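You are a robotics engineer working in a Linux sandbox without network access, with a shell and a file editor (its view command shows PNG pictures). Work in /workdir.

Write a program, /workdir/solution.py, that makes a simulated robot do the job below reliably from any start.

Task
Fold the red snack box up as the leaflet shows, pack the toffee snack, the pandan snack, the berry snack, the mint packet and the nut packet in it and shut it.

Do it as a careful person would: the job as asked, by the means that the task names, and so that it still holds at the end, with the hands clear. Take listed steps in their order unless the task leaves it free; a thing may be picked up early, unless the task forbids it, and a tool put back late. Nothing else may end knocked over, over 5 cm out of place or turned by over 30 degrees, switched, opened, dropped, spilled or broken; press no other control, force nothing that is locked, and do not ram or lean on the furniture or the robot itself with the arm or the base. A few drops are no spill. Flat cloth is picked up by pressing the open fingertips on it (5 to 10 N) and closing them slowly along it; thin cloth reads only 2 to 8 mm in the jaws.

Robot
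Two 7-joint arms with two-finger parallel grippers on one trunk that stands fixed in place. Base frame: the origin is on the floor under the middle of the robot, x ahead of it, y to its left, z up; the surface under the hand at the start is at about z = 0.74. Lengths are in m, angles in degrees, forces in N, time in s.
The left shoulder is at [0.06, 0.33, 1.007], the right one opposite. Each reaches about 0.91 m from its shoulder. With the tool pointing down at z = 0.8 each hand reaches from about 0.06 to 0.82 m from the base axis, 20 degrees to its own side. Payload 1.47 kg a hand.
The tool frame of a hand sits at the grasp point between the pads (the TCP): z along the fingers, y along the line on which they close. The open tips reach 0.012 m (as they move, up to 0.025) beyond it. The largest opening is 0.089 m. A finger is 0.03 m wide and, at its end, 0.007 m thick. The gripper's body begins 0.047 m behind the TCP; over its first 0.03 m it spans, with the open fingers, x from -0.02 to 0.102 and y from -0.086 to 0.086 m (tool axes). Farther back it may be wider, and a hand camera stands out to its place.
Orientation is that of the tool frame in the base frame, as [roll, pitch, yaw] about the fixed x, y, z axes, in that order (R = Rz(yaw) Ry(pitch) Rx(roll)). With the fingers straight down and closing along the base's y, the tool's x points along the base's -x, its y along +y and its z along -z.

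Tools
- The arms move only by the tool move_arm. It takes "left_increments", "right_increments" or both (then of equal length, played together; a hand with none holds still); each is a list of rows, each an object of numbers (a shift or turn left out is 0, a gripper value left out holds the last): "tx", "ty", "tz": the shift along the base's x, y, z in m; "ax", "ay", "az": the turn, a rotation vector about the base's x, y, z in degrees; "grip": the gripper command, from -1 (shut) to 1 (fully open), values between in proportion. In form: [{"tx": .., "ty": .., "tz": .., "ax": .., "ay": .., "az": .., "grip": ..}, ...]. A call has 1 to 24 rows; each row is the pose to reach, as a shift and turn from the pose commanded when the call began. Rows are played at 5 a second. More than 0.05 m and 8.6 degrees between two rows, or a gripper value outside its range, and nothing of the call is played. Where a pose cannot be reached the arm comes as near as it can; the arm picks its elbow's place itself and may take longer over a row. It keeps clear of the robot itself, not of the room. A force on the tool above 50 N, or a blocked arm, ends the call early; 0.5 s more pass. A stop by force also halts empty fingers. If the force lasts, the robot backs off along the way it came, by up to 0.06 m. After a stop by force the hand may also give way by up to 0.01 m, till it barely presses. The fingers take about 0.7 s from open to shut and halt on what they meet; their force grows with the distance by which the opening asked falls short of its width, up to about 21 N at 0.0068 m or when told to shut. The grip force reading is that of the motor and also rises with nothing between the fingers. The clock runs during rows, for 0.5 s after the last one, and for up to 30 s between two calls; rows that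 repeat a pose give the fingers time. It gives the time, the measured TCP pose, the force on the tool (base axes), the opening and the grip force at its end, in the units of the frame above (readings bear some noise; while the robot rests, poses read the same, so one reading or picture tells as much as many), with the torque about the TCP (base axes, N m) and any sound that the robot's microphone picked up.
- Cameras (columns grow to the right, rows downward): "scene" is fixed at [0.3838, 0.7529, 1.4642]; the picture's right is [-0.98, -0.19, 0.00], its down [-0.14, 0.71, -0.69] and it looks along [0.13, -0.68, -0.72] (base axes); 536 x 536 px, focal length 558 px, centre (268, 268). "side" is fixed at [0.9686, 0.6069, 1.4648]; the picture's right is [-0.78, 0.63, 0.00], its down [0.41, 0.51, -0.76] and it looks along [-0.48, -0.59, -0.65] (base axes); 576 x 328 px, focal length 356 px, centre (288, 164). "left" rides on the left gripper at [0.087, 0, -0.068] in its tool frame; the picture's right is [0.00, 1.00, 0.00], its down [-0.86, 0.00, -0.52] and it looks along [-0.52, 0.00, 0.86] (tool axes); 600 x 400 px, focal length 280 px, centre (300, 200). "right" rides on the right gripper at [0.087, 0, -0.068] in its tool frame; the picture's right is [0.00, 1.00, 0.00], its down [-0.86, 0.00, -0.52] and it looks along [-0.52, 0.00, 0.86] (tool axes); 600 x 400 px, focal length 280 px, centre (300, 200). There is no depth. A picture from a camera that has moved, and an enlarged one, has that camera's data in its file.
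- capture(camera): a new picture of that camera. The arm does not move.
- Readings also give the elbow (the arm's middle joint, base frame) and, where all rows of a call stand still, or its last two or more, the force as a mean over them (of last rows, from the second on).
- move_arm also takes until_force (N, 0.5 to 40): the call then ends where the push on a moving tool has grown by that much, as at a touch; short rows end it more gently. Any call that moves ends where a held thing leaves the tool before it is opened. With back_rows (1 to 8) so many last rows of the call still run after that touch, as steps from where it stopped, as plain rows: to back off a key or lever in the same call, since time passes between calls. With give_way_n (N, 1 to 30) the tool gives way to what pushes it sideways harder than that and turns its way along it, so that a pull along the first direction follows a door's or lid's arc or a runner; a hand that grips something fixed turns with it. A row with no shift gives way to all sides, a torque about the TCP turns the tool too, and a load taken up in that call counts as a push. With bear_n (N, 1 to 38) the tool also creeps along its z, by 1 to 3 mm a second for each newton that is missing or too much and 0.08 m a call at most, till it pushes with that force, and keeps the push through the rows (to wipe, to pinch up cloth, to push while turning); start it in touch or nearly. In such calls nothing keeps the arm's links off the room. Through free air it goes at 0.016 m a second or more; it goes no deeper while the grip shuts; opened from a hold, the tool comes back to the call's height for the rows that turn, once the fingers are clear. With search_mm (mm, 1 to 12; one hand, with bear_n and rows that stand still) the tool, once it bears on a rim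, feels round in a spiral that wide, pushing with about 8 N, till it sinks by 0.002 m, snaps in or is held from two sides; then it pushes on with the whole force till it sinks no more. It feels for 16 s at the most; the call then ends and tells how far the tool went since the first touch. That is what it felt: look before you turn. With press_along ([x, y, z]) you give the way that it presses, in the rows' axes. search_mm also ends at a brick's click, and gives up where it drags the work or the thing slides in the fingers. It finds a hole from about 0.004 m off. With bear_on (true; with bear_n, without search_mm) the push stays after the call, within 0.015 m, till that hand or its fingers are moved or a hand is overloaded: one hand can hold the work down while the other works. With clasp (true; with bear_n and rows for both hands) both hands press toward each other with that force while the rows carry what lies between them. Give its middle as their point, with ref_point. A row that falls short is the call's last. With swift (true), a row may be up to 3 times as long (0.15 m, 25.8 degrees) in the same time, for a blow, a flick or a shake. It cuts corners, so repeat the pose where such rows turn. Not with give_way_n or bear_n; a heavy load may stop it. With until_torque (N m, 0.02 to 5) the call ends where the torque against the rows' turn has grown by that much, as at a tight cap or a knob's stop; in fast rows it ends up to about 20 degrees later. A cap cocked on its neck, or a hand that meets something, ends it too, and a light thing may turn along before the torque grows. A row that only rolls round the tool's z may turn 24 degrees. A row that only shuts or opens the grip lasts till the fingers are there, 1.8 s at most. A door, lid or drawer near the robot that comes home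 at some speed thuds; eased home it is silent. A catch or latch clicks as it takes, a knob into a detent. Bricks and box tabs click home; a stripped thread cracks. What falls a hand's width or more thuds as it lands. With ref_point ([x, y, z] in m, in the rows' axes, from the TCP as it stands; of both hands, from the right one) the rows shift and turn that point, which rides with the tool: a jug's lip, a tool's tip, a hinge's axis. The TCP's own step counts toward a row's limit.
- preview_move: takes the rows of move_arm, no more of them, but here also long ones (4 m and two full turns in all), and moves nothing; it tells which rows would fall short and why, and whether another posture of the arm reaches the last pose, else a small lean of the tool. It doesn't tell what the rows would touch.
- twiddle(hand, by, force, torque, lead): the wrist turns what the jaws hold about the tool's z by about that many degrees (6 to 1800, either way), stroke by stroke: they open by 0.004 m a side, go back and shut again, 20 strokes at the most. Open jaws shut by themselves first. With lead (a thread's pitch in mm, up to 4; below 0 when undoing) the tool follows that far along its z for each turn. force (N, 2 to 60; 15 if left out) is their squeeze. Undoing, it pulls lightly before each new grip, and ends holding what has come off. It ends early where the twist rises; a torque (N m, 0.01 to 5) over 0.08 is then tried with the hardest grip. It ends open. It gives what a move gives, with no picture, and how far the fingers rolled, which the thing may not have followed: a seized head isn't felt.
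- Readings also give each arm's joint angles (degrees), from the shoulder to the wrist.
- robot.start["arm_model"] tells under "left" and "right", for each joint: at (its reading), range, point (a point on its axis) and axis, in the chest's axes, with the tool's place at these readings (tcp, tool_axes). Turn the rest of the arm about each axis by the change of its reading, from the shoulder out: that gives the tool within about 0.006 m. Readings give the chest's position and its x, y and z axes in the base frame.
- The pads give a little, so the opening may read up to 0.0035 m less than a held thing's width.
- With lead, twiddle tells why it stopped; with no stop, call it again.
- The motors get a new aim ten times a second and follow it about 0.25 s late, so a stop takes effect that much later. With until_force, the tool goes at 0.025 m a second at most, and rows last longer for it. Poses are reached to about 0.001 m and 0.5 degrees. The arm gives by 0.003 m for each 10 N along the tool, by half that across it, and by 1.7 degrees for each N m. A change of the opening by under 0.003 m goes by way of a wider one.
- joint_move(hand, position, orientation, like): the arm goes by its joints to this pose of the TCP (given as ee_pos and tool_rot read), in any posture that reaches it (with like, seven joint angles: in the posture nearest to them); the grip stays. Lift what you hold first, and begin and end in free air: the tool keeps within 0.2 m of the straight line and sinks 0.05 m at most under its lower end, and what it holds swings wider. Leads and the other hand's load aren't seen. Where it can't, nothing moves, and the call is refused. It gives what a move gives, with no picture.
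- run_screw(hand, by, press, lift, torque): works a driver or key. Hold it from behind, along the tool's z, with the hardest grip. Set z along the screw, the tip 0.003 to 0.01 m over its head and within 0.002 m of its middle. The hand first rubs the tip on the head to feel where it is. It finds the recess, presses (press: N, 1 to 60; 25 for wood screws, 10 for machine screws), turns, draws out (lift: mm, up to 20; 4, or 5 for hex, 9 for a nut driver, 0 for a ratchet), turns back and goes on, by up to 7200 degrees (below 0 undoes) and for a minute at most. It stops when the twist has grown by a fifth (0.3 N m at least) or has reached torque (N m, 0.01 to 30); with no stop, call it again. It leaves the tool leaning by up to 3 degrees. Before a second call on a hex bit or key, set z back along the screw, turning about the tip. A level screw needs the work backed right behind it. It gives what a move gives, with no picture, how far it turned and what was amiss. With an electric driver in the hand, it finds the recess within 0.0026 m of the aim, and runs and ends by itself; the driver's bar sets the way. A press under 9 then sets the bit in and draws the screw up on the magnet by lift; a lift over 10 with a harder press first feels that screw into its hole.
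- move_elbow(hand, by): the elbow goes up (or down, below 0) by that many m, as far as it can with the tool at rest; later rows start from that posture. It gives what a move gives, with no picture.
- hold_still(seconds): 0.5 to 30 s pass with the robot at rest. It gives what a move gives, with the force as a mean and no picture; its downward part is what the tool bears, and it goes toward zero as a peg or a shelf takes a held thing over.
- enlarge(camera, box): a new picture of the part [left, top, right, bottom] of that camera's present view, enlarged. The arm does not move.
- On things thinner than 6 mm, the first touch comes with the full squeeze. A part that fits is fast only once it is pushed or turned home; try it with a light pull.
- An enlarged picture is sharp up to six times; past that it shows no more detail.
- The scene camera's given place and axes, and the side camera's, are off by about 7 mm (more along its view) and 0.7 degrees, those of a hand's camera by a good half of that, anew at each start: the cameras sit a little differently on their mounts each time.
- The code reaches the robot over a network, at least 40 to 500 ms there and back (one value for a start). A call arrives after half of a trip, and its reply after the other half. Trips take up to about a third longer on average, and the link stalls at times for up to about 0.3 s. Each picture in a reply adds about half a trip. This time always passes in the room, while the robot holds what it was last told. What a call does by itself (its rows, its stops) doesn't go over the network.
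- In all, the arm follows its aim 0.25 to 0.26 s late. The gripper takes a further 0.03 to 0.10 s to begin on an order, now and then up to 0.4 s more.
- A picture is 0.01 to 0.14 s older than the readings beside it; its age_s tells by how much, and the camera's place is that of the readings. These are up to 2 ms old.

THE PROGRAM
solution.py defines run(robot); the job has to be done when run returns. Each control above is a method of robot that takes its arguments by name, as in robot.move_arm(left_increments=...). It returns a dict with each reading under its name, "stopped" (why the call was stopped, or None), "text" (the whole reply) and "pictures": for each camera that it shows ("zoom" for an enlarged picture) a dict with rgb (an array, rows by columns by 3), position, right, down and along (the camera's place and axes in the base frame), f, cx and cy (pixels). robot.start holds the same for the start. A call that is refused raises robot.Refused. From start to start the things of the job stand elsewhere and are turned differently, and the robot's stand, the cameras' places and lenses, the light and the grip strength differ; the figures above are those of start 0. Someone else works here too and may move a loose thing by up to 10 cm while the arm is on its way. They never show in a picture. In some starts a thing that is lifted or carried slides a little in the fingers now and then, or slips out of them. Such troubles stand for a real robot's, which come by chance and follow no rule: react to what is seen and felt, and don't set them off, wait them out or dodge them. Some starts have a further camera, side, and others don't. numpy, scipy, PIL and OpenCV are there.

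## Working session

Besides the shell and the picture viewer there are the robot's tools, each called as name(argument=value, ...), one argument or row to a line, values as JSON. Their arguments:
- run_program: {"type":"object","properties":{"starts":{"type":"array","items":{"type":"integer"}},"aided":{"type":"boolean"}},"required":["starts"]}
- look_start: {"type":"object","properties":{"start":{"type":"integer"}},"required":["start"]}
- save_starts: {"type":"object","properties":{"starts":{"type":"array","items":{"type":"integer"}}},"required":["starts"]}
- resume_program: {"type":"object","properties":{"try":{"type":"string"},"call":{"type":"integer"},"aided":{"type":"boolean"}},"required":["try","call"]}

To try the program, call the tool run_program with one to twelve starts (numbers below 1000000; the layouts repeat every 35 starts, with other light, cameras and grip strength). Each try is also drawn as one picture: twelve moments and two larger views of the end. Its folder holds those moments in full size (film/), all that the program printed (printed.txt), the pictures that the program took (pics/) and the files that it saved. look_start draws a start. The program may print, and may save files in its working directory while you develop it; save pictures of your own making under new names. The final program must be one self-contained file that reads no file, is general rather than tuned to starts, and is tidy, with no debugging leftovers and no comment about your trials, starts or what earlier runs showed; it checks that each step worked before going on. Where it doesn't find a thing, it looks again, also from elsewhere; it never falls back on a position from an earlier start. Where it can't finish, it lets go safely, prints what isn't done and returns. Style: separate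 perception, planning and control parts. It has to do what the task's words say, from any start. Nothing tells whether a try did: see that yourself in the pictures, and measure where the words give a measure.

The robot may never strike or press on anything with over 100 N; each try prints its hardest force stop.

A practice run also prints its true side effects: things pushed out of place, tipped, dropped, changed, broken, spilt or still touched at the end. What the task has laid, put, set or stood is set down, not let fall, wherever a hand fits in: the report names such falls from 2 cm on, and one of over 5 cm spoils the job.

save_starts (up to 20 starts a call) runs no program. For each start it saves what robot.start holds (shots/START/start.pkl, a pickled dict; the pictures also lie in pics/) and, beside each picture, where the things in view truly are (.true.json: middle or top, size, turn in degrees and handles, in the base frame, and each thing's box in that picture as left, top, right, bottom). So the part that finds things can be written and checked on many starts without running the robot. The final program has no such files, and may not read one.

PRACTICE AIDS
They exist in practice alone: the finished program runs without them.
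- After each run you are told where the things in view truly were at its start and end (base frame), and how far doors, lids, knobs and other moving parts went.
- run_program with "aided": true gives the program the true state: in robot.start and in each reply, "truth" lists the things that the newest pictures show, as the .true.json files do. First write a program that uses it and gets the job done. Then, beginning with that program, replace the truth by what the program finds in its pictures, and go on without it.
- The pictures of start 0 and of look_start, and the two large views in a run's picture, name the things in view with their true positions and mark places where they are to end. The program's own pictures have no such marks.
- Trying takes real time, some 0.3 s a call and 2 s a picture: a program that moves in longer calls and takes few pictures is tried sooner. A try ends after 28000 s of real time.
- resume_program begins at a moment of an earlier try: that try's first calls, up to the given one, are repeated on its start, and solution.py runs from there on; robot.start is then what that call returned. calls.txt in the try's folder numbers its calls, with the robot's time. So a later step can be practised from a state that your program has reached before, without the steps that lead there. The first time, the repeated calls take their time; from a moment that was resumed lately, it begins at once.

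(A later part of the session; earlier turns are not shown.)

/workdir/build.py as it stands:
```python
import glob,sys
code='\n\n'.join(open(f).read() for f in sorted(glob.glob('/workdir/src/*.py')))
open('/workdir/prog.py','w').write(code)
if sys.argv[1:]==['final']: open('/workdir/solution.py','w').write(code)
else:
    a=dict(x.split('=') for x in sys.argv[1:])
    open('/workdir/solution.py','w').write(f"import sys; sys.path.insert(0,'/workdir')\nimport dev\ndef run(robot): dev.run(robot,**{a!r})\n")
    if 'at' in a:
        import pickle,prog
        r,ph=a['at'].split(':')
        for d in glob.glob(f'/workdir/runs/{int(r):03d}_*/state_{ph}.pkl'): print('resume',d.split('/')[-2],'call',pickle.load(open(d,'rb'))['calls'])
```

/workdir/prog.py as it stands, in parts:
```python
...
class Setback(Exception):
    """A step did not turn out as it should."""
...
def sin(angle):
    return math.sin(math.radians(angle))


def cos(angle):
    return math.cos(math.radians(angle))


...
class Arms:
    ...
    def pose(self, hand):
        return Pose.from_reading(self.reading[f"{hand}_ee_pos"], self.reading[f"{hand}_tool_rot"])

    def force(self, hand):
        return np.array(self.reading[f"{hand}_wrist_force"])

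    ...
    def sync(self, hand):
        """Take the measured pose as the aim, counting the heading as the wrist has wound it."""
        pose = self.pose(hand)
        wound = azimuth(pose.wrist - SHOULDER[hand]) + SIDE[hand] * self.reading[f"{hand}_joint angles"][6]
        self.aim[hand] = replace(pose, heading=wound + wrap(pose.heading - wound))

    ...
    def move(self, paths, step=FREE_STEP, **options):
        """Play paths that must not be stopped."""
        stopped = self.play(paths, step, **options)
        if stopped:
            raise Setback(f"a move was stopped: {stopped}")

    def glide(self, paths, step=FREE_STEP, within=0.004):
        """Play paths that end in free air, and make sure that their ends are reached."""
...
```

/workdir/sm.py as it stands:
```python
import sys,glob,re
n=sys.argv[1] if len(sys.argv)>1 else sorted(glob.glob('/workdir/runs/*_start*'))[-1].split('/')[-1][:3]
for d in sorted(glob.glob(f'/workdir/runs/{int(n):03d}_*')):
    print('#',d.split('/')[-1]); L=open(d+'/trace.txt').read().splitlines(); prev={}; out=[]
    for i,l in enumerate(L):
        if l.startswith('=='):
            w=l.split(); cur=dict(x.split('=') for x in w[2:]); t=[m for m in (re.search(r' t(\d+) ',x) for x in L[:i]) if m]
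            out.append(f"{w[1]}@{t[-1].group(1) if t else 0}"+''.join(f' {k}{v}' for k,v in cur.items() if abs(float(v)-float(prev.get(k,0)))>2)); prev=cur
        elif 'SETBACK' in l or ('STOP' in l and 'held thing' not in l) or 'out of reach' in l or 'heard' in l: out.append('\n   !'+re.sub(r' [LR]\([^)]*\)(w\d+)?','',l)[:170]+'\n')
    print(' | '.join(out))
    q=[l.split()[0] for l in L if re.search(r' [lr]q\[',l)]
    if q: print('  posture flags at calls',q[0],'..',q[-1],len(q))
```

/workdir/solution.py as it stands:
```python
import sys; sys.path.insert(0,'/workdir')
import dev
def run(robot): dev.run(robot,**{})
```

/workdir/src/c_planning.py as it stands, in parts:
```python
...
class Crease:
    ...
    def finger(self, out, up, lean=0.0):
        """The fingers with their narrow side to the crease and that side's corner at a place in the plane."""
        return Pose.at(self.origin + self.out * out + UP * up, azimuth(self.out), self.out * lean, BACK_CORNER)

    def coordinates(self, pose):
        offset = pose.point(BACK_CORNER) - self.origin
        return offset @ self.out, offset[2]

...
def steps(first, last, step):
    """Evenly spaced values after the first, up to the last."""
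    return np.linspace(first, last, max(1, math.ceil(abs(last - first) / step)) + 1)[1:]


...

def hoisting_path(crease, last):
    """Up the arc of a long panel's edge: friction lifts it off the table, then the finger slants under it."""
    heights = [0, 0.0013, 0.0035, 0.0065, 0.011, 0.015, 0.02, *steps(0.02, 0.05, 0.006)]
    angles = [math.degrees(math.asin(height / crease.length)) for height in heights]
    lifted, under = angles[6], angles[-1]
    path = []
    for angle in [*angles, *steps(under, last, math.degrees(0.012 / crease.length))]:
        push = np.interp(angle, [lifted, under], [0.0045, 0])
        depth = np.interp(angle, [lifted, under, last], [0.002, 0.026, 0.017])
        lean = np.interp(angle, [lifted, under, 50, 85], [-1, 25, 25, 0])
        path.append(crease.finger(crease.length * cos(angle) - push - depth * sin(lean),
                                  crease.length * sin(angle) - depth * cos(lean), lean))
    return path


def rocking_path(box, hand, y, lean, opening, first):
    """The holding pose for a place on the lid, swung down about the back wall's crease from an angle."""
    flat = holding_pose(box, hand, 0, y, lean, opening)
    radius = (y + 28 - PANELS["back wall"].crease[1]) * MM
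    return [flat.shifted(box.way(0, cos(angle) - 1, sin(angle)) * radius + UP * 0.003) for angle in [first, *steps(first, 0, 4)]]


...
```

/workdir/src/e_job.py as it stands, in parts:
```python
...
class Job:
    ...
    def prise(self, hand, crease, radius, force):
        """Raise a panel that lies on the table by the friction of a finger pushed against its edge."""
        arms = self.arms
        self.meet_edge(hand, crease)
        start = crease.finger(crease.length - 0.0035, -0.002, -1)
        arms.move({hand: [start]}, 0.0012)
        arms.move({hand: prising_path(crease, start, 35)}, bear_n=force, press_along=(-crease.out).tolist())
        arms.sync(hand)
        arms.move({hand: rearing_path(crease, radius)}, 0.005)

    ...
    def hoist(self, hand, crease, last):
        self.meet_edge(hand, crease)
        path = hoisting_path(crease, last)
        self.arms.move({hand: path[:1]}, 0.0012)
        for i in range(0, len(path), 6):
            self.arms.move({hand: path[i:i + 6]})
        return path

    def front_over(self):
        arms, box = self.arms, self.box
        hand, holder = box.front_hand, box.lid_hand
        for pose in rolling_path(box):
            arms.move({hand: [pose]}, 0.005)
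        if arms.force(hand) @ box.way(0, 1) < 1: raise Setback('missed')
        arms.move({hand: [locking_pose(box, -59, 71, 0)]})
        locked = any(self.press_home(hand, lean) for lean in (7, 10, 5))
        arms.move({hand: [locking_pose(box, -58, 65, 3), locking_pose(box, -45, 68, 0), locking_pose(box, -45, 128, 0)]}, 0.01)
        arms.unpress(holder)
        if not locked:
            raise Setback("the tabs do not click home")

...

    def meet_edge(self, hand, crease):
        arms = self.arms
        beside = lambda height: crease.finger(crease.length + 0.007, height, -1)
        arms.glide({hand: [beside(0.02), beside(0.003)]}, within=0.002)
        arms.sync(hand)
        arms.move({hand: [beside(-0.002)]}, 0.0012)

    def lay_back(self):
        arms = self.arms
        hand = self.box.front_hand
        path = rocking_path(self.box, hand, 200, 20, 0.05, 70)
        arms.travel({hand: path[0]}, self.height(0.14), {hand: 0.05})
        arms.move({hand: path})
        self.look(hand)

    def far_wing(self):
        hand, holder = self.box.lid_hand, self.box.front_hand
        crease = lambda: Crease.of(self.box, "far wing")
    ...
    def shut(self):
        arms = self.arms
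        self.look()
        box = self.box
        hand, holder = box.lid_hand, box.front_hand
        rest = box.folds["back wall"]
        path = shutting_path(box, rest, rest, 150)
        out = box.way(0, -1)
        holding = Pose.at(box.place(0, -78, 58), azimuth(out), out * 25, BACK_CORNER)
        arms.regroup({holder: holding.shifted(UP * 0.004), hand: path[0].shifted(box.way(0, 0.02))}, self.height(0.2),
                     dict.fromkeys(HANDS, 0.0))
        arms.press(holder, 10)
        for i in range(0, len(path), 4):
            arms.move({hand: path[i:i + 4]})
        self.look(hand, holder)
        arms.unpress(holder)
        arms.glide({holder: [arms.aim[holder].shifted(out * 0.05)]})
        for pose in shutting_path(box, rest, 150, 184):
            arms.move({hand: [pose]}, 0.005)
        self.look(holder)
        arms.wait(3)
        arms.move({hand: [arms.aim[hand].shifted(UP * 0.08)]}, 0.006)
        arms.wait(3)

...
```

run_program(
  starts=[3,0,2,16,12,1],
  aided=true,
)

```text
start 3: the program ran to its end; ended at 628 s after 291 calls; force stops 1, the hardest at 50 N; side effects: none; picture: runs/054_start3/film.png
truly, at the start (base frame, m): red snack box middle [0.57, -0.011, 0.741], turned 8.0 degrees; toffee snack middle [0.435, -0.213, 0.749], turned -6.0 degrees; red snack box inside top [0.57, -0.009, 0.743], turned 8.0 degrees; pandan snack middle [0.514, -0.358, 0.749], turned -91.0 degrees; berry snack middle [0.667, -0.256, 0.749], turned 157.0 degrees; mint packet middle [0.499, 0.465, 0.749], turned 154.0 degrees; nut packet middle [0.58, 0.44, 0.75], turned 95.0 degrees; red snack box left front ear middle [0.469, -0.134, 0.741], turned to -0.0 degrees (shut 90.0, open 0.0); red snack box left lid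 wing middle [0.432, 0.186, 0.741], turned to 0.0 degrees (shut 90.0, open 0.0); red snack box left back ear middle [0.437, 0.079, 0.741], turned to 0.0 degrees (shut 90.0, open 0.0); red snack box left side middle [0.453, -0.028, 0.741], turned to 0.0 degrees (shut 90.0, open 0.0); red snack box wall top middle [0.59, -0.147, 0.741], turned to -0.0 degrees (shut 90.0, open 0.0); red snack box inner wall middle [0.595, -0.176, 0.741], turned to -0.0 degrees (shut 90.0, open 0.0); red snack box front wall middle [0.586, -0.118, 0.741], turned to -0.0 degrees (shut 90.0, open 0.0); red snack box lid middle [0.539, 0.198, 0.741], turned to 0.0 degrees (shut 90.0, open 0.0); red snack box back wall middle [0.554, 0.097, 0.741], turned to -0.0 degrees (shut 90.0, open 0.0)
truly, at the end (base frame, m): red snack box middle [0.472, -0.023, 0.741], turned 0.0 degrees; toffee snack middle [0.504, -0.022, 0.752], turned 90.0 degrees; red snack box inside top [0.472, -0.022, 0.743], turned 0.0 degrees; pandan snack middle [0.44, -0.018, 0.752], turned 90.0 degrees; berry snack middle [0.504, -0.019, 0.77], turned -89.0 degrees; mint packet middle [0.441, -0.053, 0.77], turned 0.0 degrees; nut packet middle [0.441, 0.009, 0.771], turned 0.0 degrees; red snack box lid flap middle [0.471, 0.26, 0.764], turned to 101.1 degrees (shut 90.0, open 0.0); red snack box wall top middle [0.473, -0.102, 0.795], turned to 79.5 degrees (shut 90.0, open 0.0); red snack box front wall middle [0.473, -0.105, 0.768], turned to 89.6 degrees (shut 90.0, open 0.0); red snack box inner wall middle [0.472, -0.098, 0.77], turned to 99.6 degrees (shut 90.0, open 0.0); red snack box lid middle [0.471, 0.188, 0.742], turned to 0.1 degrees (shut 90.0, open 0.0); red snack box left front ear middle [0.41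, -0.102, 0.769], turned to 89.6 degrees (shut 90.0, open 0.0); red snack box right front ear middle [0.535, -0.102, 0.769], turned to 89.6 degrees (shut 90.0, open 0.0); red snack box right lid wing middle [0.555, 0.191, 0.762], turned to 98.0 degrees (shut 90.0, open 0.0); red snack box left lid wing middle [0.386, 0.191, 0.762], turned to 93.9 degrees (shut 90.0, open 0.0)
truly, parts that move: red snack box left front ear turns from 90 (shut) to 0 (open) degrees: -0 at the start, -55.6 to 141.8 on the way, 89.6 at the end; red snack box left lid wing turns from 90 (shut) to 0 (open) degrees: 0 at the start, 0 to 160.8 on the way, 93.9 at the end; red snack box left back ear turns from 90 (shut) to 0 (open) degrees: 0 at the start, -55.6 to 145.3 on the way, 82.5 at the end; red snack box left side turns from 90 (shut) to 0 (open) degrees: 0 at the start, 0 to 154 on the way, 88.7 at the end; red snack box wall top turns from 90 (shut) to 0 (open) degrees: -0 at the start, -0 to 82 on the way, 79.5 at the end; red snack box inner wall turns from 90 (shut) to 0 (open) degrees: -0 at the start, -0 to 122.6 on the way, 99.6 at the end; red snack box front wall turns from 90 (shut) to 0 (open) degrees: -0 at the start, -0 to 92.4 on the way, 89.6 at the end; red snack box lid turns from 90 (shut) to 0 (open) degrees: 0 at the start, -0.1 to 0.2 on the way, 0.1 at the end
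SETBACK in shut a move was stopped: stopped in row 24 (left hand): the force on the tool passed its limit at 50 N (the readings are from after the stop); the commanded pose is now the measured one

start 0: the program ran to its end; ended at 281 s after 128 calls; force stops 1, the hardest at 50 N; side effects: snack box is still touched; snack box inner is still touched; picture: runs/054_start0/film.png
truly, at the start (base frame, m): red snack box middle [0.535, 0.119, 0.741], turned -176.0 degrees; toffee snack middle [0.687, -0.411, 0.749], turned 133.0 degrees; red snack box inside top [0.535, 0.117, 0.743], turned -176.0 degrees; pandan snack middle [0.433, -0.387, 0.749], turned -42.0 degrees; berry snack middle [0.43, -0.238, 0.749], turned 86.0 degrees; mint packet middle [0.369, 0.374, 0.749], turned 16.0 degrees; nut packet middle [0.721, 0.301, 0.75], turned 128.0 degrees; red snack box lid flap middle [0.556, -0.19, 0.741], turned to 0.0 degrees (shut 90.0, open 0.0); red snack box right lid wing middle [0.442, -0.103, 0.741], turned to 0.0 degrees (shut 90.0, open 0.0); red snack box lid middle [0.549, -0.092, 0.741], turned to 0.0 degrees (shut 90.0, open 0.0); red snack box right front ear middle [0.41, 0.218, 0.741], turned to -0.0 degrees (shut 90.0, open 0.0); red snack box right side middle [0.417, 0.111, 0.741], turned to 0.0 degrees (shut 90.0, open 0.0); red snack box front wall middle [0.528, 0.227, 0.741], turned to -0.0 degrees (shut 90.0, open 0.0); red snack box wall top middle [0.526, 0.256, 0.741], turned to -0.0 degrees (shut 90.0, open 0.0); red snack box inner wall middle [0.524, 0.286, 0.741], turned to -0.0 degrees (shut 90.0, open 0.0); red snack box left lid wing middle [0.657, -0.088, 0.741], turned to 0.0 degrees (shut 90.0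, open 0.0)
truly, at the end (base frame, m): red snack box middle [0.428, 0.093, 0.741], turned -179.0 degrees; toffee snack middle [0.687, -0.411, 0.749], turned 133.0 degrees; red snack box inside top [0.428, 0.091, 0.743], turned -179.0 degrees; pandan snack middle [0.433, -0.387, 0.749], turned -42.0 degrees; berry snack middle [0.539, -0.339, 0.749], turned 0.0 degrees; mint packet middle [0.369, 0.374, 0.749], turned 16.0 degrees; nut packet middle [0.721, 0.301, 0.75], turned 128.0 degrees; red snack box inner wall middle [0.428, 0.155, 0.782], turned to 113.5 degrees (shut 90.0, open 0.0); red snack box wall top middle [0.427, 0.174, 0.798], turned to 24.5 degrees (shut 90.0, open 0.0); red snack box front wall middle [0.427, 0.175, 0.768], turned to 89.2 degrees (shut 90.0, open 0.0); red snack box back wall middle [0.43, -0.015, 0.741], turned to 0.0 degrees (shut 90.0, open 0.0); red snack box right back ear middle [0.364, 0.011, 0.77], turned to 84.4 degrees (shut 90.0, open 0.0); red snack box left back ear middle [0.494, 0.012, 0.77], turned to 82.9 degrees (shut 90.0, open 0.0); red snack box right front ear middle [0.363, 0.171, 0.77], turned to 89.5 degrees (shut 90.0, open 0.0); red snack box left front ear middle [0.492, 0.172, 0.77], turned to 89.5 degrees (shut 90.0, open 0.0); red snack box left side middle [0.522, 0.094, 0.768], turned to 85.0 degrees (shut 90.0, open 0.0)
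truly, parts that move: red snack box lid flap turns from 90 (shut) to 0 (open) degrees: 0 at the start, 0 to 0.1 on the way, 0.1 at the end; red snack box right lid wing turns from 90 (shut) to 0 (open) degrees: 0 at the start, 0 to 0.2 on the way, 0.2 at the end; red snack box lid turns from 90 (shut) to 0 (open) degrees: 0 at the start, -0.1 to 0.1 on the way, -0.1 at the end; red snack box right front ear turns from 90 (shut) to 0 (open) degrees: -0 at the start, -55.2 to 140.2 on the way, 89.5 at the end; red snack box right side turns from 90 (shut) to 0 (open) degrees: 0 at the start, 0 to 153.9 on the way, 85 at the end; red snack box front wall turns from 90 (shut) to 0 (open) degrees: -0 at the start, -0.1 to 89.3 on the way, 89.2 at the end; red snack box wall top turns from 90 (shut) to 0 (open) degrees: -0 at the start, -0 to 25.5 on the way, 24.5 at the end; red snack box inner wall turns from 90 (shut) to 0 (open) degrees: -0 at the start, -0 to 113.5 on the way, 113.5 at the end
SETBACK in front_over a move was stopped: stopped in row 3 (right hand): the force on the tool passed its limit at 50 N (the readings are from after the stop); the commanded pose is now the measured one

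start 2: the program ran to its end; ended at 599 s after 283 calls; force stops 1, the hardest at 60 N; side effects: none; picture: runs/054_start2/film.png
truly, at the start (base frame, m): red snack box middle [0.625, 0.04, 0.741], turned 9.0 degrees; toffee snack middle [0.509, -0.27, 0.749], turned -83.0 degrees; red snack box inside top [0.625, 0.041, 0.743], turned 9.0 degrees; pandan snack middle [0.57, -0.26, 0.749], turned -90.0 degrees; berry snack middle [0.659, -0.216, 0.749], turned 22.0 degrees; mint packet middle [0.547, 0.504, 0.749], turned -172.0 degrees; nut packet middle [0.762, 0.514, 0.75], turned 53.0 degrees; red snack box left lid wing middle [0.485, 0.235, 0.741], turned to 0.0 degrees (shut 90.0, open 0.0); red snack box left front ear middle [0.526, -0.085, 0.741], turned to -0.0 degrees (shut 90.0, open 0.0); red snack box left back ear middle [0.492, 0.127, 0.741], turned to 0.0 degrees (shut 90.0, open 0.0); red snack box left side middle [0.508, 0.021, 0.741], turned to 0.0 degrees (shut 90.0, open 0.0); red snack box lid middle [0.592, 0.248, 0.741], turned to 0.0 degrees (shut 90.0, open 0.0); red snack box lid flap middle [0.576, 0.346, 0.741], turned to 0.0 degrees (shut 90.0, open 0.0); red snack box back wall middle [0.608, 0.147, 0.741], turned to -0.0 degrees (shut 90.0, open 0.0); red snack box front wall middle [0.642, -0.067, 0.741], turned to -0.0 degrees (shut 90.0, open 0.0); red snack box wall top middle [0.647, -0.097, 0.741], turned to -0.0 degrees (shut 90.0, open 0.0)
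truly, at the end (base frame, m): red snack box middle [0.477, -0.011, 0.741], turned 0.0 degrees; toffee snack middle [0.509, -0.009, 0.752], turned -90.0 degrees; red snack box inside top [0.477, -0.009, 0.743], turned 0.0 degrees; pandan snack middle [0.445, -0.009, 0.752], turned -90.0 degrees; berry snack middle [0.509, -0.01, 0.77], turned 90.0 degrees; mint packet middle [0.445, -0.039, 0.77], turned 0.0 degrees; nut packet middle [0.446, 0.02, 0.771], turned 0.0 degrees; red snack box lid flap middle [0.475, 0.273, 0.763], turned to 100.9 degrees (shut 90.0, open 0.0); red snack box wall top middle [0.477, -0.089, 0.795], turned to 80.1 degrees (shut 90.0, open 0.0); red snack box front wall middle [0.477, -0.093, 0.768], turned to 89.5 degrees (shut 90.0, open 0.0); red snack box inner wall middle [0.477, -0.086, 0.77], turned to 99.0 degrees (shut 90.0, open 0.0); red snack box left front ear middle [0.415, -0.09, 0.769], turned to 89.6 degrees (shut 90.0, open 0.0); red snack box right front ear middle [0.54, -0.089, 0.769], turned to 89.6 degrees (shut 90.0, open 0.0); red snack box lid middle [0.476, 0.2, 0.742], turned to -0.0 degrees (shut 90.0, open 0.0); red snack box right lid wing middle [0.559, 0.204, 0.762], turned to 98.6 degrees (shut 90.0, open 0.0); red snack box left lid wing middle [0.39, 0.203, 0.762], turned to 93.7 degrees (shut 90.0, open 0.0)
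truly, parts that move: red snack box left lid wing turns from 90 (shut) to 0 (open) degrees: 0 at the start, 0 to 160.6 on the way, 93.7 at the end; red snack box left front ear turns from 90 (shut) to 0 (open) degrees: -0 at the start, -54.6 to 140.4 on the way, 89.6 at the end; red snack box left back ear turns from 90 (shut) to 0 (open) degrees: 0 at the start, -54.6 to 149 on the way, 85.7 at the end; red snack box left side turns from 90 (shut) to 0 (open) degrees: 0 at the start, 0 to 153.7 on the way, 88.7 at the end; red snack box lid turns from 90 (shut) to 0 (open) degrees: 0 at the start, -0.1 to 0.1 on the way, -0 at the end; red snack box lid flap turns from 90 (shut) to 0 (open) degrees: 0 at the start, 0 to 172 on the way, 100.9 at the end; red snack box back wall turns from 90 (shut) to 0 (open) degrees: -0 at the start, -0.2 to 1.9 on the way, 0 at the end; red snack box front wall turns from 90 (shut) to 0 (open) degrees: -0 at the start, -0 to 90.8 on the way, 89.5 at the end
SETBACK in shut a move was stopped: stopped in row 24 (left hand): the force on the tool passed its limit at 60 N (the readings are from after the stop); the commanded pose is now the measured one

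start 16: the program ran to its end; ended at 256 s after 106 calls; force stops 1, the hardest at 50 N; side effects: snack box is still touched; snack box inner is still touched; picture: runs/054_start16/film.png
truly, at the start (base frame, m): red snack box middle [0.639, -0.01, 0.741], turned 166.0 degrees; toffee snack middle [0.641, -0.393, 0.749], turned 180.0 degrees; red snack box inside top [0.639, -0.012, 0.743], turned 166.0 degrees; pandan snack middle [0.54, -0.453, 0.749], turned -78.0 degrees; berry snack middle [0.81, -0.438, 0.749], turned 146.0 degrees; mint packet middle [0.599, 0.333, 0.749], turned 134.0 degrees; nut packet middle [0.738, 0.259, 0.75], turned -67.0 degrees; red snack box right side middle [0.525, 0.019, 0.741], turned to 0.0 degrees (shut 90.0, open 0.0); red snack box right front ear middle [0.551, 0.124, 0.741], turned to -0.0 degrees (shut 90.0, open 0.0); red snack box right back ear middle [0.498, -0.085, 0.741], turned to 0.0 degrees (shut 90.0, open 0.0); red snack box front wall middle [0.666, 0.095, 0.741], turned to -0.0 degrees (shut 90.0, open 0.0); red snack box wall top middle [0.673, 0.124, 0.741], turned to -0.0 degrees (shut 90.0, open 0.0); red snack box inner wall middle [0.681, 0.152, 0.741], turned to -0.0 degrees (shut 90.0, open 0.0); red snack box back wall middle [0.612, -0.115, 0.741], turned to -0.0 degrees (shut 90.0, open 0.0); red snack box right lid wing middle [0.482, -0.191, 0.741], turned to 0.0 degrees (shut 90.0, open 0.0); red snack box left side middle [0.754, -0.039, 0.741], turned to 0.0 degrees (shut 90.0, open 0.0)
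truly, at the end (base frame, m): red snack box middle [0.522, 0.058, 0.741], turned 179.0 degrees; toffee snack middle [0.641, -0.393, 0.749], turned 180.0 degrees; red snack box inside top [0.522, 0.056, 0.743], turned 179.0 degrees; pandan snack middle [0.54, -0.453, 0.749], turned -78.0 degrees; berry snack middle [0.81, -0.438, 0.749], turned 146.0 degrees; mint packet middle [0.599, 0.333, 0.749], turned 134.0 degrees; nut packet middle [0.738, 0.259, 0.75], turned -67.0 degrees; red snack box inner wall middle [0.523, 0.121, 0.78], turned to 112.9 degrees (shut 90.0, open 0.0); red snack box wall top middle [0.524, 0.139, 0.798], turned to 28.6 degrees (shut 90.0, open 0.0); red snack box front wall middle [0.524, 0.14, 0.768], turned to 89.2 degrees (shut 90.0, open 0.0); red snack box left front ear middle [0.588, 0.135, 0.77], turned to 89.5 degrees (shut 90.0, open 0.0); red snack box right front ear middle [0.459, 0.138, 0.77], turned to 89.5 degrees (shut 90.0, open 0.0); red snack box back wall middle [0.52, -0.05, 0.742], turned to 0.1 degrees (shut 90.0, open 0.0); red snack box right back ear middle [0.456, -0.022, 0.77], turned to 83.3 degrees (shut 90.0, open 0.0); red snack box left back ear middle [0.585, -0.025, 0.77], turned to 83.9 degrees (shut 90.0, open 0.0); red snack box right side middle [0.428, 0.06, 0.768], turned to 85.3 degrees (shut 90.0, open 0.0)
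truly, parts that move: red snack box right side turns from 90 (shut) to 0 (open) degrees: 0 at the start, 0 to 151.3 on the way, 85.3 at the end; red snack box right front ear turns from 90 (shut) to 0 (open) degrees: -0 at the start, -45.8 to 140.4 on the way, 89.5 at the end; red snack box right back ear turns from 90 (shut) to 0 (open) degrees: 0 at the start, -45.8 to 145.4 on the way, 83.3 at the end; red snack box front wall turns from 90 (shut) to 0 (open) degrees: -0 at the start, -0.1 to 90.8 on the way, 89.2 at the end; red snack box wall top turns from 90 (shut) to 0 (open) degrees: -0 at the start, -0 to 28.7 on the way, 28.6 at the end; red snack box inner wall turns from 90 (shut) to 0 (open) degrees: -0 at the start, -0 to 112.9 on the way, 112.9 at the end; red snack box back wall turns from 90 (shut) to 0 (open) degrees: -0 at the start, -0.1 to 0.3 on the way, 0.1 at the end; red snack box right lid wing turns from 90 (shut) to 0 (open) degrees: 0 at the start, 0 to 0.1 on the way, 0.1 at the end
SETBACK in front_over a move was stopped: stopped in row 2 (right hand): the force on the tool passed its limit at 50 N (the readings are from after the stop); the commanded pose is now the measured one

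start 12: the program ran to its end; ended at 632 s after 283 calls; force stops 1, the hardest at 77 N; side effects: none; picture: runs/054_start12/film.png
truly, at the start (base frame, m): red snack box middle [0.658, -0.124, 0.741], turned 8.0 degrees; toffee snack middle [0.691, -0.422, 0.749], turned -176.0 degrees; red snack box inside top [0.658, -0.122, 0.743], turned 8.0 degrees; pandan snack middle [0.874, -0.281, 0.749], turned 142.0 degrees; berry snack middle [0.582, -0.4, 0.749], turned 60.0 degrees; mint packet middle [0.575, 0.357, 0.749], turned 13.0 degrees; nut packet middle [0.678, 0.355, 0.75], turned -14.0 degrees; red snack box left front ear middle [0.556, -0.246, 0.741], turned to -0.0 degrees (shut 90.0, open 0.0); red snack box left side middle [0.541, -0.139, 0.741], turned to 0.0 degrees (shut 90.0, open 0.0); red snack box left lid wing middle [0.524, 0.075, 0.741], turned to 0.0 degrees (shut 90.0, open 0.0); red snack box wall top middle [0.677, -0.261, 0.741], turned to -0.0 degrees (shut 90.0, open 0.0); red snack box front wall middle [0.673, -0.231, 0.741], turned to -0.0 degrees (shut 90.0, open 0.0); red snack box inner wall middle [0.681, -0.29, 0.741], turned to -0.0 degrees (shut 90.0, open 0.0); red snack box left back ear middle [0.527, -0.033, 0.741], turned to 0.0 degrees (shut 90.0, open 0.0); red snack box lid flap middle [0.618, 0.183, 0.741], turned to 0.0 degrees (shut 90.0, open 0.0); red snack box lid middle [0.631, 0.086, 0.741], turned to 0.0 degrees (shut 90.0, open 0.0)
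truly, at the end (base frame, m): red snack box middle [0.563, -0.135, 0.741], turned 0.0 degrees; toffee snack middle [0.594, -0.132, 0.752], turned -90.0 degrees; red snack box inside top [0.563, -0.133, 0.743], turned 0.0 degrees; pandan snack middle [0.53, -0.131, 0.752], turned -90.0 degrees; berry snack middle [0.593, -0.132, 0.77], turned 90.0 degrees; mint packet middle [0.532, -0.163, 0.77], turned 0.0 degrees; nut packet middle [0.532, -0.102, 0.771], turned 180.0 degrees; red snack box lid flap middle [0.562, 0.149, 0.763], turned to 101.0 degrees (shut 90.0, open 0.0); red snack box wall top middle [0.563, -0.213, 0.795], turned to 82.1 degrees (shut 90.0, open 0.0); red snack box front wall middle [0.563, -0.216, 0.768], turned to 89.5 degrees (shut 90.0, open 0.0); red snack box inner wall middle [0.563, -0.209, 0.769], turned to 97.0 degrees (shut 90.0, open 0.0); red snack box left front ear middle [0.5, -0.213, 0.769], turned to 89.6 degrees (shut 90.0, open 0.0); red snack box right front ear middle [0.625, -0.213, 0.769], turned to 89.6 degrees (shut 90.0, open 0.0); red snack box lid middle [0.562, 0.077, 0.742], turned to 0.1 degrees (shut 90.0, open 0.0); red snack box right lid wing middle [0.646, 0.08, 0.762], turned to 98.7 degrees (shut 90.0, open 0.0); red snack box left lid wing middle [0.477, 0.08, 0.762], turned to 93.5 degrees (shut 90.0, open 0.0)
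truly, parts that move: red snack box left front ear turns from 90 (shut) to 0 (open) degrees: -0 at the start, -30.5 to 139 on the way, 89.6 at the end; red snack box left side turns from 90 (shut) to 0 (open) degrees: 0 at the start, 0 to 147.6 on the way, 88.8 at the end; red snack box left lid wing turns from 90 (shut) to 0 (open) degrees: 0 at the start, 0 to 160.2 on the way, 93.5 at the end; red snack box wall top turns from 90 (shut) to 0 (open) degrees: -0 at the start, -0 to 82.4 on the way, 82.1 at the end; red snack box front wall turns from 90 (shut) to 0 (open) degrees: -0 at the start, -0 to 93 on the way, 89.5 at the end; red snack box inner wall turns from 90 (shut) to 0 (open) degrees: -0 at the start, -0 to 122.9 on the way, 97 at the end; red snack box left back ear turns from 90 (shut) to 0 (open) degrees: 0 at the start, -30.4 to 145 on the way, 82.6 at the end; red snack box lid flap turns from 90 (shut) to 0 (open) degrees: 0 at the start, 0 to 172 on the way, 101 at the end
SETBACK in shut a move was stopped: stopped in row 24 (left hand): the force on the tool passed its limit at 77 N (the readings are from after the stop); the commanded pose is now the measured one

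start 1: the program ran to its end; ended at 238 s after 118 calls; force stops 1, the hardest at 50 N; side effects: snack box is still touched; snack box inner is still touched; picture: runs/054_start1/film.png
truly, at the start (base frame, m): red snack box middle [0.465, 0.045, 0.741], turned -4.0 degrees; toffee snack middle [0.53, -0.344, 0.749], turned 90.0 degrees; red snack box inside top [0.465, 0.046, 0.743], turned -4.0 degrees; pandan snack middle [0.411, -0.317, 0.749], turned 142.0 degrees; berry snack middle [0.642, -0.246, 0.749], turned -45.0 degrees; mint packet middle [0.37, 0.378, 0.749], turned -159.0 degrees; nut packet middle [0.486, 0.535, 0.75], turned -150.0 degrees; red snack box inner wall middle [0.453, -0.123, 0.741], turned to -0.0 degrees (shut 90.0, open 0.0); red snack box wall top middle [0.455, -0.093, 0.741], turned to -0.0 degrees (shut 90.0, open 0.0); red snack box front wall middle [0.457, -0.063, 0.741], turned to -0.0 degrees (shut 90.0, open 0.0); red snack box left front ear middle [0.34, -0.054, 0.741], turned to -0.0 degrees (shut 90.0, open 0.0); red snack box right front ear middle [0.575, -0.071, 0.741], turned to -0.0 degrees (shut 90.0, open 0.0); red snack box left back ear middle [0.355, 0.16, 0.741], turned to 0.0 degrees (shut 90.0, open 0.0); red snack box back wall middle [0.473, 0.152, 0.741], turned to -0.0 degrees (shut 90.0, open 0.0); red snack box left lid wing middle [0.374, 0.266, 0.741], turned to 0.0 degrees (shut 90.0, open 0.0); red snack box lid middle [0.481, 0.255, 0.741], turned to 0.0 degrees (shut 90.0, open 0.0)
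truly, at the end (base frame, m): red snack box middle [0.425, -0.006, 0.741], turned 0.0 degrees; toffee snack middle [0.53, -0.344, 0.749], turned 90.0 degrees; red snack box inside top [0.425, -0.004, 0.743], turned 0.0 degrees; pandan snack middle [0.411, -0.317, 0.749], turned 142.0 degrees; berry snack middle [0.642, -0.246, 0.749], turned -45.0 degrees; mint packet middle [0.379, 0.421, 0.749], turned -90.0 degrees; nut packet middle [0.486, 0.535, 0.75], turned -150.0 degrees; red snack box inner wall middle [0.426, -0.066, 0.784], turned to 109.6 degrees (shut 90.0, open 0.0); red snack box wall top middle [0.426, -0.087, 0.798], turned to 22.7 degrees (shut 90.0, open 0.0); red snack box front wall middle [0.426, -0.088, 0.768], turned to 88.6 degrees (shut 90.0, open 0.0); red snack box back wall middle [0.425, 0.103, 0.742], turned to 0.2 degrees (shut 90.0, open 0.0); red snack box left back ear middle [0.36, 0.075, 0.771], turned to 84.2 degrees (shut 90.0, open 0.0); red snack box right back ear middle [0.49, 0.076, 0.771], turned to 83.7 degrees (shut 90.0, open 0.0); red snack box right front ear middle [0.491, -0.084, 0.771], turned to 89.4 degrees (shut 90.0, open 0.0); red snack box left front ear middle [0.361, -0.084, 0.771], turned to 89.4 degrees (shut 90.0, open 0.0); red snack box left side middle [0.331, -0.006, 0.768], turned to 84.6 degrees (shut 90.0, open 0.0)
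truly, parts that move: red snack box inner wall turns from 90 (shut) to 0 (open) degrees: -0 at the start, -0 to 110.4 on the way, 109.6 at the end; red snack box wall top turns from 90 (shut) to 0 (open) degrees: -0 at the start, -0 to 25.5 on the way, 22.7 at the end; red snack box front wall turns from 90 (shut) to 0 (open) degrees: -0 at the start, -0.1 to 90.9 on the way, 88.6 at the end; red snack box left front ear turns from 90 (shut) to 0 (open) degrees: -0 at the start, -55.7 to 140.9 on the way, 89.4 at the end; red snack box right front ear turns from 90 (shut) to 0 (open) degrees: -0 at the start, -37.6 to 140.1 on the way, 89.4 at the end; red snack box left back ear turns from 90 (shut) to 0 (open) degrees: 0 at the start, -55.6 to 147 on the way, 84.2 at the end; red snack box back wall turns from 90 (shut) to 0 (open) degrees: -0 at the start, -0.1 to 0.4 on the way, 0.2 at the end; red snack box left lid wing turns from 90 (shut) to 0 (open) degrees: 0 at the start, 0 to 0.2 on the way, 0.2 at the end
SETBACK in front_over a move was stopped: stopped in row 3 (left hand): the force on the tool passed its limit at 50 N (the readings are from after the stop); the commanded pose is now the measured one
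```

```bash
cd /workdir; python sm.py
```

```text
# 054_start0
clear@24 | slide_blank@66 | near_side@105 rfe-27 rs88 rbe-27 | far_side@155 lfe-17 ls86 lbe-17 | front_ears@198 rfe80 rs85 lfe80 ls82 | back_ears@241 rs82 rbe85 lbe83 | front_up@262 F49 T17 I43 | 
   !127 front_over t280f(0.4,1.6,2.1) STOP stopped in row 3 (right hand): the force on the tool passed its limit at 50 N (t box[0.428, 0.093, 0.741]-179/0 I=113 rs=85 | stops
 | 
   !SETBACK a move was stopped: stopped in row 3 (right hand): the force on the tool passed its limit at 50 N (the readings are from after the stop); the commanded pose is no

  posture flags at calls 9 .. 124 53
# 054_start1
clear@22 | slide_blank@37 | near_side@73 lfe-27 lbe-27 ls88 | far_side@122 rfe-16 rbe-16 rs86 | front_ears@161 lfe80 rfe79 ls84 rs83 | back_ears@202 lbe85 rbe84 rs80 | front_up@222 I47 T12 F50 | 
   !117 front_over t238f(0.3,3.0,3.8)f(0.5,0.3,2.9) STOP stopped in row 3 (left hand): the force on the tool passed its limit at 50 N (th box[0.425, -0.006, 0.741]0/0 T=23 ls
 | 
   !SETBACK a move was stopped: stopped in row 3 (left hand): the force on the tool passed its limit at 50 N (the readings are from after the stop); the commanded pose is now

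# 054_start12
clear@26 | slide_blank@49 | near_side@88 lfe-13 ls85 lbe-13 | far_side@139 rfe-13 rs85 rbe-13 | front_ears@182 lfe79 ls82 rfe81 rs82 | back_ears@223 lbe83 rbe83 | front_up@244 lfe86 T6 F74 I5 | 
   !125 front_over.<genexpr>.press_home t276f(-0.3,-4.5,22.9)f(-10.6,14.4,27.4) heard=click, click *click I=99 T=80 | heard: click, click
 | front_over@285 lfe90 ls89 T82 F90 I97 rfe90 rs89 | back_wall@330 fl10 | lay_back@337 | far_wing@382 rw99 | flap@426 fl101 | near_wing@469 lw94 | stand_up@488 | pack@625 | 
   !282 shut.regroup.glide t631f(0.4,-1.2,0.9) rq[126,-31,-119,120,-3,43,94] STOP stopped in row 24 (left hand): the force on the tool passed its limit at 77 N (t | stops so 
 | 
   !SETBACK a move was stopped: stopped in row 24 (left hand): the force on the tool passed its limit at 77 N (the readings are from after the stop); the commanded pose is no

  posture flags at calls 4 .. 282 70
# 054_start16
clear@0 | slide_blank@33 | near_side@72 rs87 rfe-22 rbe-21 | far_side@126 ls85 lfe-12 lbe-12 | front_ears@170 rs84 rfe80 ls81 lfe80 | back_ears@213 rbe83 lbe84 | front_up@236 rfe83 F60 T11 I33 | 
   !105 front_over t256f(1.1,0.5,1.8)f(0.5,-0.6,2.2) STOP stopped in row 2 (right hand): the force on the tool passed its limit at 50 N (t box[0.522, 0.058, 0.741]179/0 rs=85
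 | 
   !SETBACK a move was stopped: stopped in row 2 (right hand): the force on the tool passed its limit at 50 N (the readings are from after the stop); the commanded pose is no

# 054_start2
clear@37 | slide_blank@60 | near_side@97 lfe-26 lbe-26 ls88 | far_side@147 rfe-13 rs85 rbe-13 | front_ears@188 lfe80 ls84 rfe80 rs82 | back_ears@228 lbe86 rbe83 | front_up@248 F52 T13 I45 | 
   !135 front_over.<genexpr>.press_home t279f(-1.0,-7.6,25.2)f(-7.8,12.7,25.5) heard=click, click *click I=99 T=81 | heard: click, click
 | front_over@287 lfe90 ls89 F90 T80 I99 rfe90 rs89 | back_wall@332 fl9 | lay_back@339 | far_wing@381 rw99 | flap@422 fl101 | near_wing@465 lw94 | stand_up@483 | pack@592 | 
   !282 shut.regroup.glide t598f(-0.7,1.1,3.1) rq[125,-24,-105,136,1,30,107] STOP stopped in row 24 (left hand): the force on the tool passed its limit at 60 N (t | stops so 
 | 
   !SETBACK a move was stopped: stopped in row 24 (left hand): the force on the tool passed its limit at 60 N (the readings are from after the stop); the commanded pose is no

  posture flags at calls 36 .. 282 29
# 054_start3
clear@28 | slide_blank@64 | near_side@103 lfe-27 lbe-27 ls88 | far_side@156 rfe-13 rs85 rbe-12 | front_ears@198 lfe81 ls84 rfe79 rs81 | back_ears@241 lbe83 rbe84 | front_up@262 lfe86 T7 I6 F73 | 
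   !138 front_over.<genexpr>.press_home t294f(-0.2,-3.0,25.7)f(-5.9,13.2,24.7) heard=click, click *click | heard: click, click
 | front_over@304 lfe90 ls89 T80 I99 F90 rfe90 rs89 | back_wall@350 fl9 | lay_back@357 | far_wing@400 rw98 | flap@441 fl101 | near_wing@485 lw94 | stand_up@503 | pack@621 | 
   !290 shut.regroup.glide t628f(-0.8,-0.2,1.3) rq[120,-21,-100,137,6,31,102] STOP stopped in row 24 (left hand): the force on the tool passed its limit at 50 N (t | stops so
 | 
   !SETBACK a move was stopped: stopped in row 24 (left hand): the force on the tool passed its limit at 50 N (the readings are from after the stop); the commanded pose is no

  posture flags at calls 19 .. 290 43
```

```bash
cd /workdir && cat > tr.py <<'EOF'
import sys,glob,re
r,s=sys.argv[1].split(':'); d=glob.glob(f'/workdir/runs/{int(r):03d}_start{s}')[0]
pat=sys.argv[2] if len(sys.argv)>2 else '.'
prev={}
for l in open(d+'/trace.txt'):
    l=l.rstrip(); m=re.match(r'\d+',l)
    if re.fullmatch(r'\d+-\d+',pat):
        a,b=map(int,pat.split('-'))
        if not m or not a<=int(m.group())<=b: continue
    elif not re.search(pat,l.split(' t')[0]): continue
    if re.search(r'capture \w+$',l): continue
    def cut(m):
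        p=[float(x) for x in m.group(2).split(',')]; q=prev.get(m.group(1)); prev[m.group(1)]=p
        if q and max(abs(x-y) for x,y in zip(p,q))<1.6 and 'f(' in m.group() and abs(float(m.group().split(',')[-1][:-1]))>12: return ''
        return m.group()
    l=re.sub(r' ([LR])\(([^)]*)\)(w\d+)?(f\([^)]*\))?',cut,l)
    if len(sys.argv)<4: l=re.sub(r' [lr]q\[[^]]*\]','',l)
    l=re.sub(r'^(\d+) (\S*\.)?(\w+\.\w+)',r'\1 \3',l).replace('stopped in ','').replace('the commanded pose','')
    print(l[:170])
EOF
python tr.py 54:1 100-117; echo; python tr.py 54:3 111-122; echo; python tr.py 54:3 141-165
```

```text
100 hoist.meet_edge t212 L(-1,21,7.7)w53f(-4.5,0.5,27.8) R(1,-214,0.4)f(-0.4,-2.7,5.9)
101 front_up.hoist t215 R(3,-207,0.3)f(1.3,-9.1,7.6)
102 front_up.hoist t217 R(3,-206,13.0)f(4.5,-8.1,1.0) I=3 T=3 F=4
103 front_up.hoist t218 L(0,24,7.5)w53f(-3.8,6.4,26.8) R(4,-193,21.5)f(0.2,-19.0,7.5) box[0.424, 0.006, 0.741]0/0 I=18 T=14 F=-0
104 front_up.hoist t220 R(2,-144,74.0)f(-1.5,-2.9,0.6) I=48 F=30
105 front_up.hoist t222 R(1,-115,90.4)f(-0.3,-2.7,1.3) T=12 F=50
106 front_over t223 R(1,-95,99.0)f(0.6,-1.8,0.5) I=38 T=8 F=68 rfe=84
107 front_over t226 R(1,-52,99.5) F=87 rfe=89
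108 front_over t226 R(1,-53,100.3)f(-0.1,-0.8,2.3) I=39 F=84 lfe=88
109 front_over t228 R(1,-52,95.4)f(-0.8,1.0,3.4) I=47 T=11 F=81 rfe=87
110 front_over t229 R(1,-42,83.4)f(-0.1,-0.3,2.7) I=60 T=13
111 front_over t230 R(1,-31,69.3)f(1.8,0.0,2.9) I=72 F=88 rfe=89
112 front_over t232 R(0,-26,59.3)f(0.0,-2.3,6.2) I=85 F=91 lfe=94 rfe=92
113 front_over t233 R(1,-26,52.7)f(-3.4,-2.8,18.4) I=96
114 front_over t234 R(2,-26,45.5)f(-8.1,1.0,30.8) I=103 lfe=91
115 front_over t236 R(2,-29,39.3)f(-10.0,10.8,37.1) I=108 T=19 F=89 rfe=89 lfe=89
116 front_over t237 L(1,21,7.4)w53f(-0.3,0.4,26.0) R(4,-36,34.5)f(-3.0,18.7,28.1) box[0.426, 0.002, 0.741]0/0 I=110 T=26
117 front_over t238 L(2,21,8.3)w50f(0.3,3.0,3.8) R(4,-38,33.2)f(0.5,0.3,2.9) STOP row 3 (left hand): the force on the tool passed its limit at 50 N (th box[0.425, -0.006,

111 meet_edge.glide t250 L(1,24,7.7)w52f(-2.7,0.3,27.7) R(-1,-216,3.4)
112 hoist.meet_edge t252 R(-1,-215,0.1)f(-1.5,-1.3,5.0)
113 front_up.hoist t255 R(0,-207,0.5)f(-0.8,-6.7,6.3)
114 front_up.hoist t257 R(-0,-206,12.8)f(1.8,-6.9,0.5) I=2 T=3 F=4
115 front_up.hoist t259 R(-2,-185,20.1)f(-1.0,-3.5,-0.7) I=9 T=10 F=15
116 front_up.hoist t261 R(0,-143,75.6)f(-0.4,-0.8,-1.4) T=9 F=54
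117 front_up.hoist t262 R(-1,-116,92.4)f(-0.7,-1.6,0.0) I=6 T=7 F=73 rs=79 lfe=86
118 front_over t264 R(-1,-97,100.8) F=85 lfe=89
119 front_over t266 R(-1,-53,102.9)f(0.1,-1.5,2.4) I=13 T=19 ls=82 F=92 lfe=107
120 front_over t268 R(-1,-53,103.2)f(-0.5,-1.3,4.5) T=20 lfe=98
121 front_over t269 R(-1,-52,100.1)f(-1.4,1.4,6.8) T=29 F=87 lfe=89
122 front_over t270 R(-1,-41,84.5)f(-0.9,0.6,4.3) T=53 F=84

141 front_over t300 L(1,22,7.5)w52f(-1.4,-3.3,25.7) R(-1,-45,85.5) rs=89
142 front_over.unpress t302 L(-2,27,12.5)w49 STOP row 5 (left hand): the held thing left the tool;  i box[0.472, -0.016, 0.741]0/0
143 front_over.unpress t304 L(4,20,51.4)w49
144 regroup.glide t309 L(-1,356,84.8) R(-0,14,66.7)w60
145 regroup.glide t311 L(-1,356,84.8) R(-0,15,8.0)w60
146 press.stay t313 R(-1,15,4.9)w63f(-3.9,-1.8,27.5)
149 meet_edge.glide t316 L(-2,354,4.2)
150 meet_edge.glide t317 L(1,356,3.3)
151 hoist.meet_edge t318 L(1,356,0.2)f(-3.2,2.4,7.9)
152 back_wall.hoist t321 L(2,347,0.5)f(-1.1,5.8,7.3)
153 back_wall.hoist t323 L(1,347,12.6)f(0.7,4.9,0.0)
154 back_wall.hoist t325 L(3,342,21.7)f(0.1,16.1,1.2) R(0,13,4.8)w63f(-4.9,-5.1,28.2) box[0.473, -0.018, 0.741]0/0 B=2
155 back_wall.hoist t327 L(-0,308,86.6) B=0 fl=9
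156 back_wall.hoist t329 L(-0,269,142.3)
157 back_wall.hoist t331 L(-1,217,191.4)
158 back_wall.hoist t334 L(-1,158,220.0)
159 back_wall.hoist t336 L(-0,90,231.3)
160 back_wall.hoist t338 L(-1,44,228.1)
161 back_wall.wait t341
162 back_wall t345 L(-0,284,123.5)
163 back_wall.glide t347 L(-0,358,168.5)
164 back_wall.unpress t348 R(-3,14,13.5)w60f(0.1,-1.2,1.3) STOP row 5 (right hand): the held thing left the tool; 
165 back_wall.unpress t350 R(1,16,49.0)w60
```

```bash
cd /workdir && python - <<'EOF'
p='src/c_planning.py'; s=open(p).read()
a=s.index('def hoisting_path'); b=s.index('def rocking_path')
s=s[:a]+'''def hoisting_path(crease, last):
    """Up the arc of a long panel's edge.

    Friction lifts the edge off the table. The finger then slants about it till it can slide, and gets under it.
    """
    heights = [0, 0.0013, 0.0035, 0.0065, 0.011, *steps(0.011, 0.075, 0.004)]
    angles = [math.degrees(math.asin(height / crease.length)) for height in heights]
    lifted, slanted, under = np.interp([0.018, 0.042, 0.075], heights, angles)
    slant = 44 - slanted
    path = []
    for angle in [*angles, *steps(under, last, math.degrees(0.012 / crease.length))]:
        push = np.interp(angle, [slanted, under], [0.0045, 0])
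        depth = np.interp(angle, [slanted, under, last], [0.002, 0.024, 0.017])
        lean = np.interp(angle, [lifted, slanted, 50, 85], [-1, slant, 22, 0])
        path.append(crease.finger(crease.length * cos(angle) - push - depth * sin(lean),
                                  crease.length * sin(angle) - depth * cos(lean), lean))
    return path


'''+s[b:]
open(p,'w').write(s)
p='src/e_job.py'; s=open(p).read()
a=s.index('    def meet_edge'); b=s.index('    def lay_back')
s=s[:a]+'''    def meet_edge(self, hand, crease):
        """Feel along the table for a flat panel's edge, and correct the places of the box and the crease by it."""
        arms = self.arms
        at = lambda beyond, height: crease.finger(crease.length + beyond, height, -1)
        arms.glide({hand: [at(0.008, 0.02), at(0.008, 0.003)]}, within=0.002)
        arms.sync(hand)
        arms.move({hand: [at(0.008, -0.002)]}, 0.0012)
        for depth in (0.004, 0.0065, 0.009, 0.0115):
            arms.move({hand: [at(-depth, -0.002)]}, 0.0012)
            out, up = crease.coordinates(arms.pose(hand))
            if arms.force(hand) @ crease.out > 6.5 and up < 0.002:
                error = crease.out * (out + 0.001 - crease.length)
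                self.box = replace(self.box, centre=self.box.centre + error)
                return replace(crease, origin=crease.origin + error)
        raise Setback("the finger does not find the card's edge")

'''+s[b:]
s=s.replace("        self.meet_edge(hand, crease)\n","        crease = self.meet_edge(hand, crease)\n")
s=s.replace("        arms.move({hand: [start]}, 0.0012)\n","        arms.move({hand: [start]})\n")
s=s.replace("        self.arms.move({hand: path[:1]}, 0.0012)\n","")
s=s.replace("        rest = box.folds[\"back wall\"]\n","        rest = box.folds[\"back wall\"]\n        if rest < 20: raise Setback('back wall down')\n")
s=s.replace("""            arms.move({hand: [pose]}, 0.005)
        if arms.force""","""            arms.move({hand: [pose]}, 0.005)
            if np.linalg.norm(arms.force(hand)) > 30: raise Setback('jam')
        if arms.force""")
open(p,'w').write(s)
EOF
python build.py
```

```text
(no output)
```

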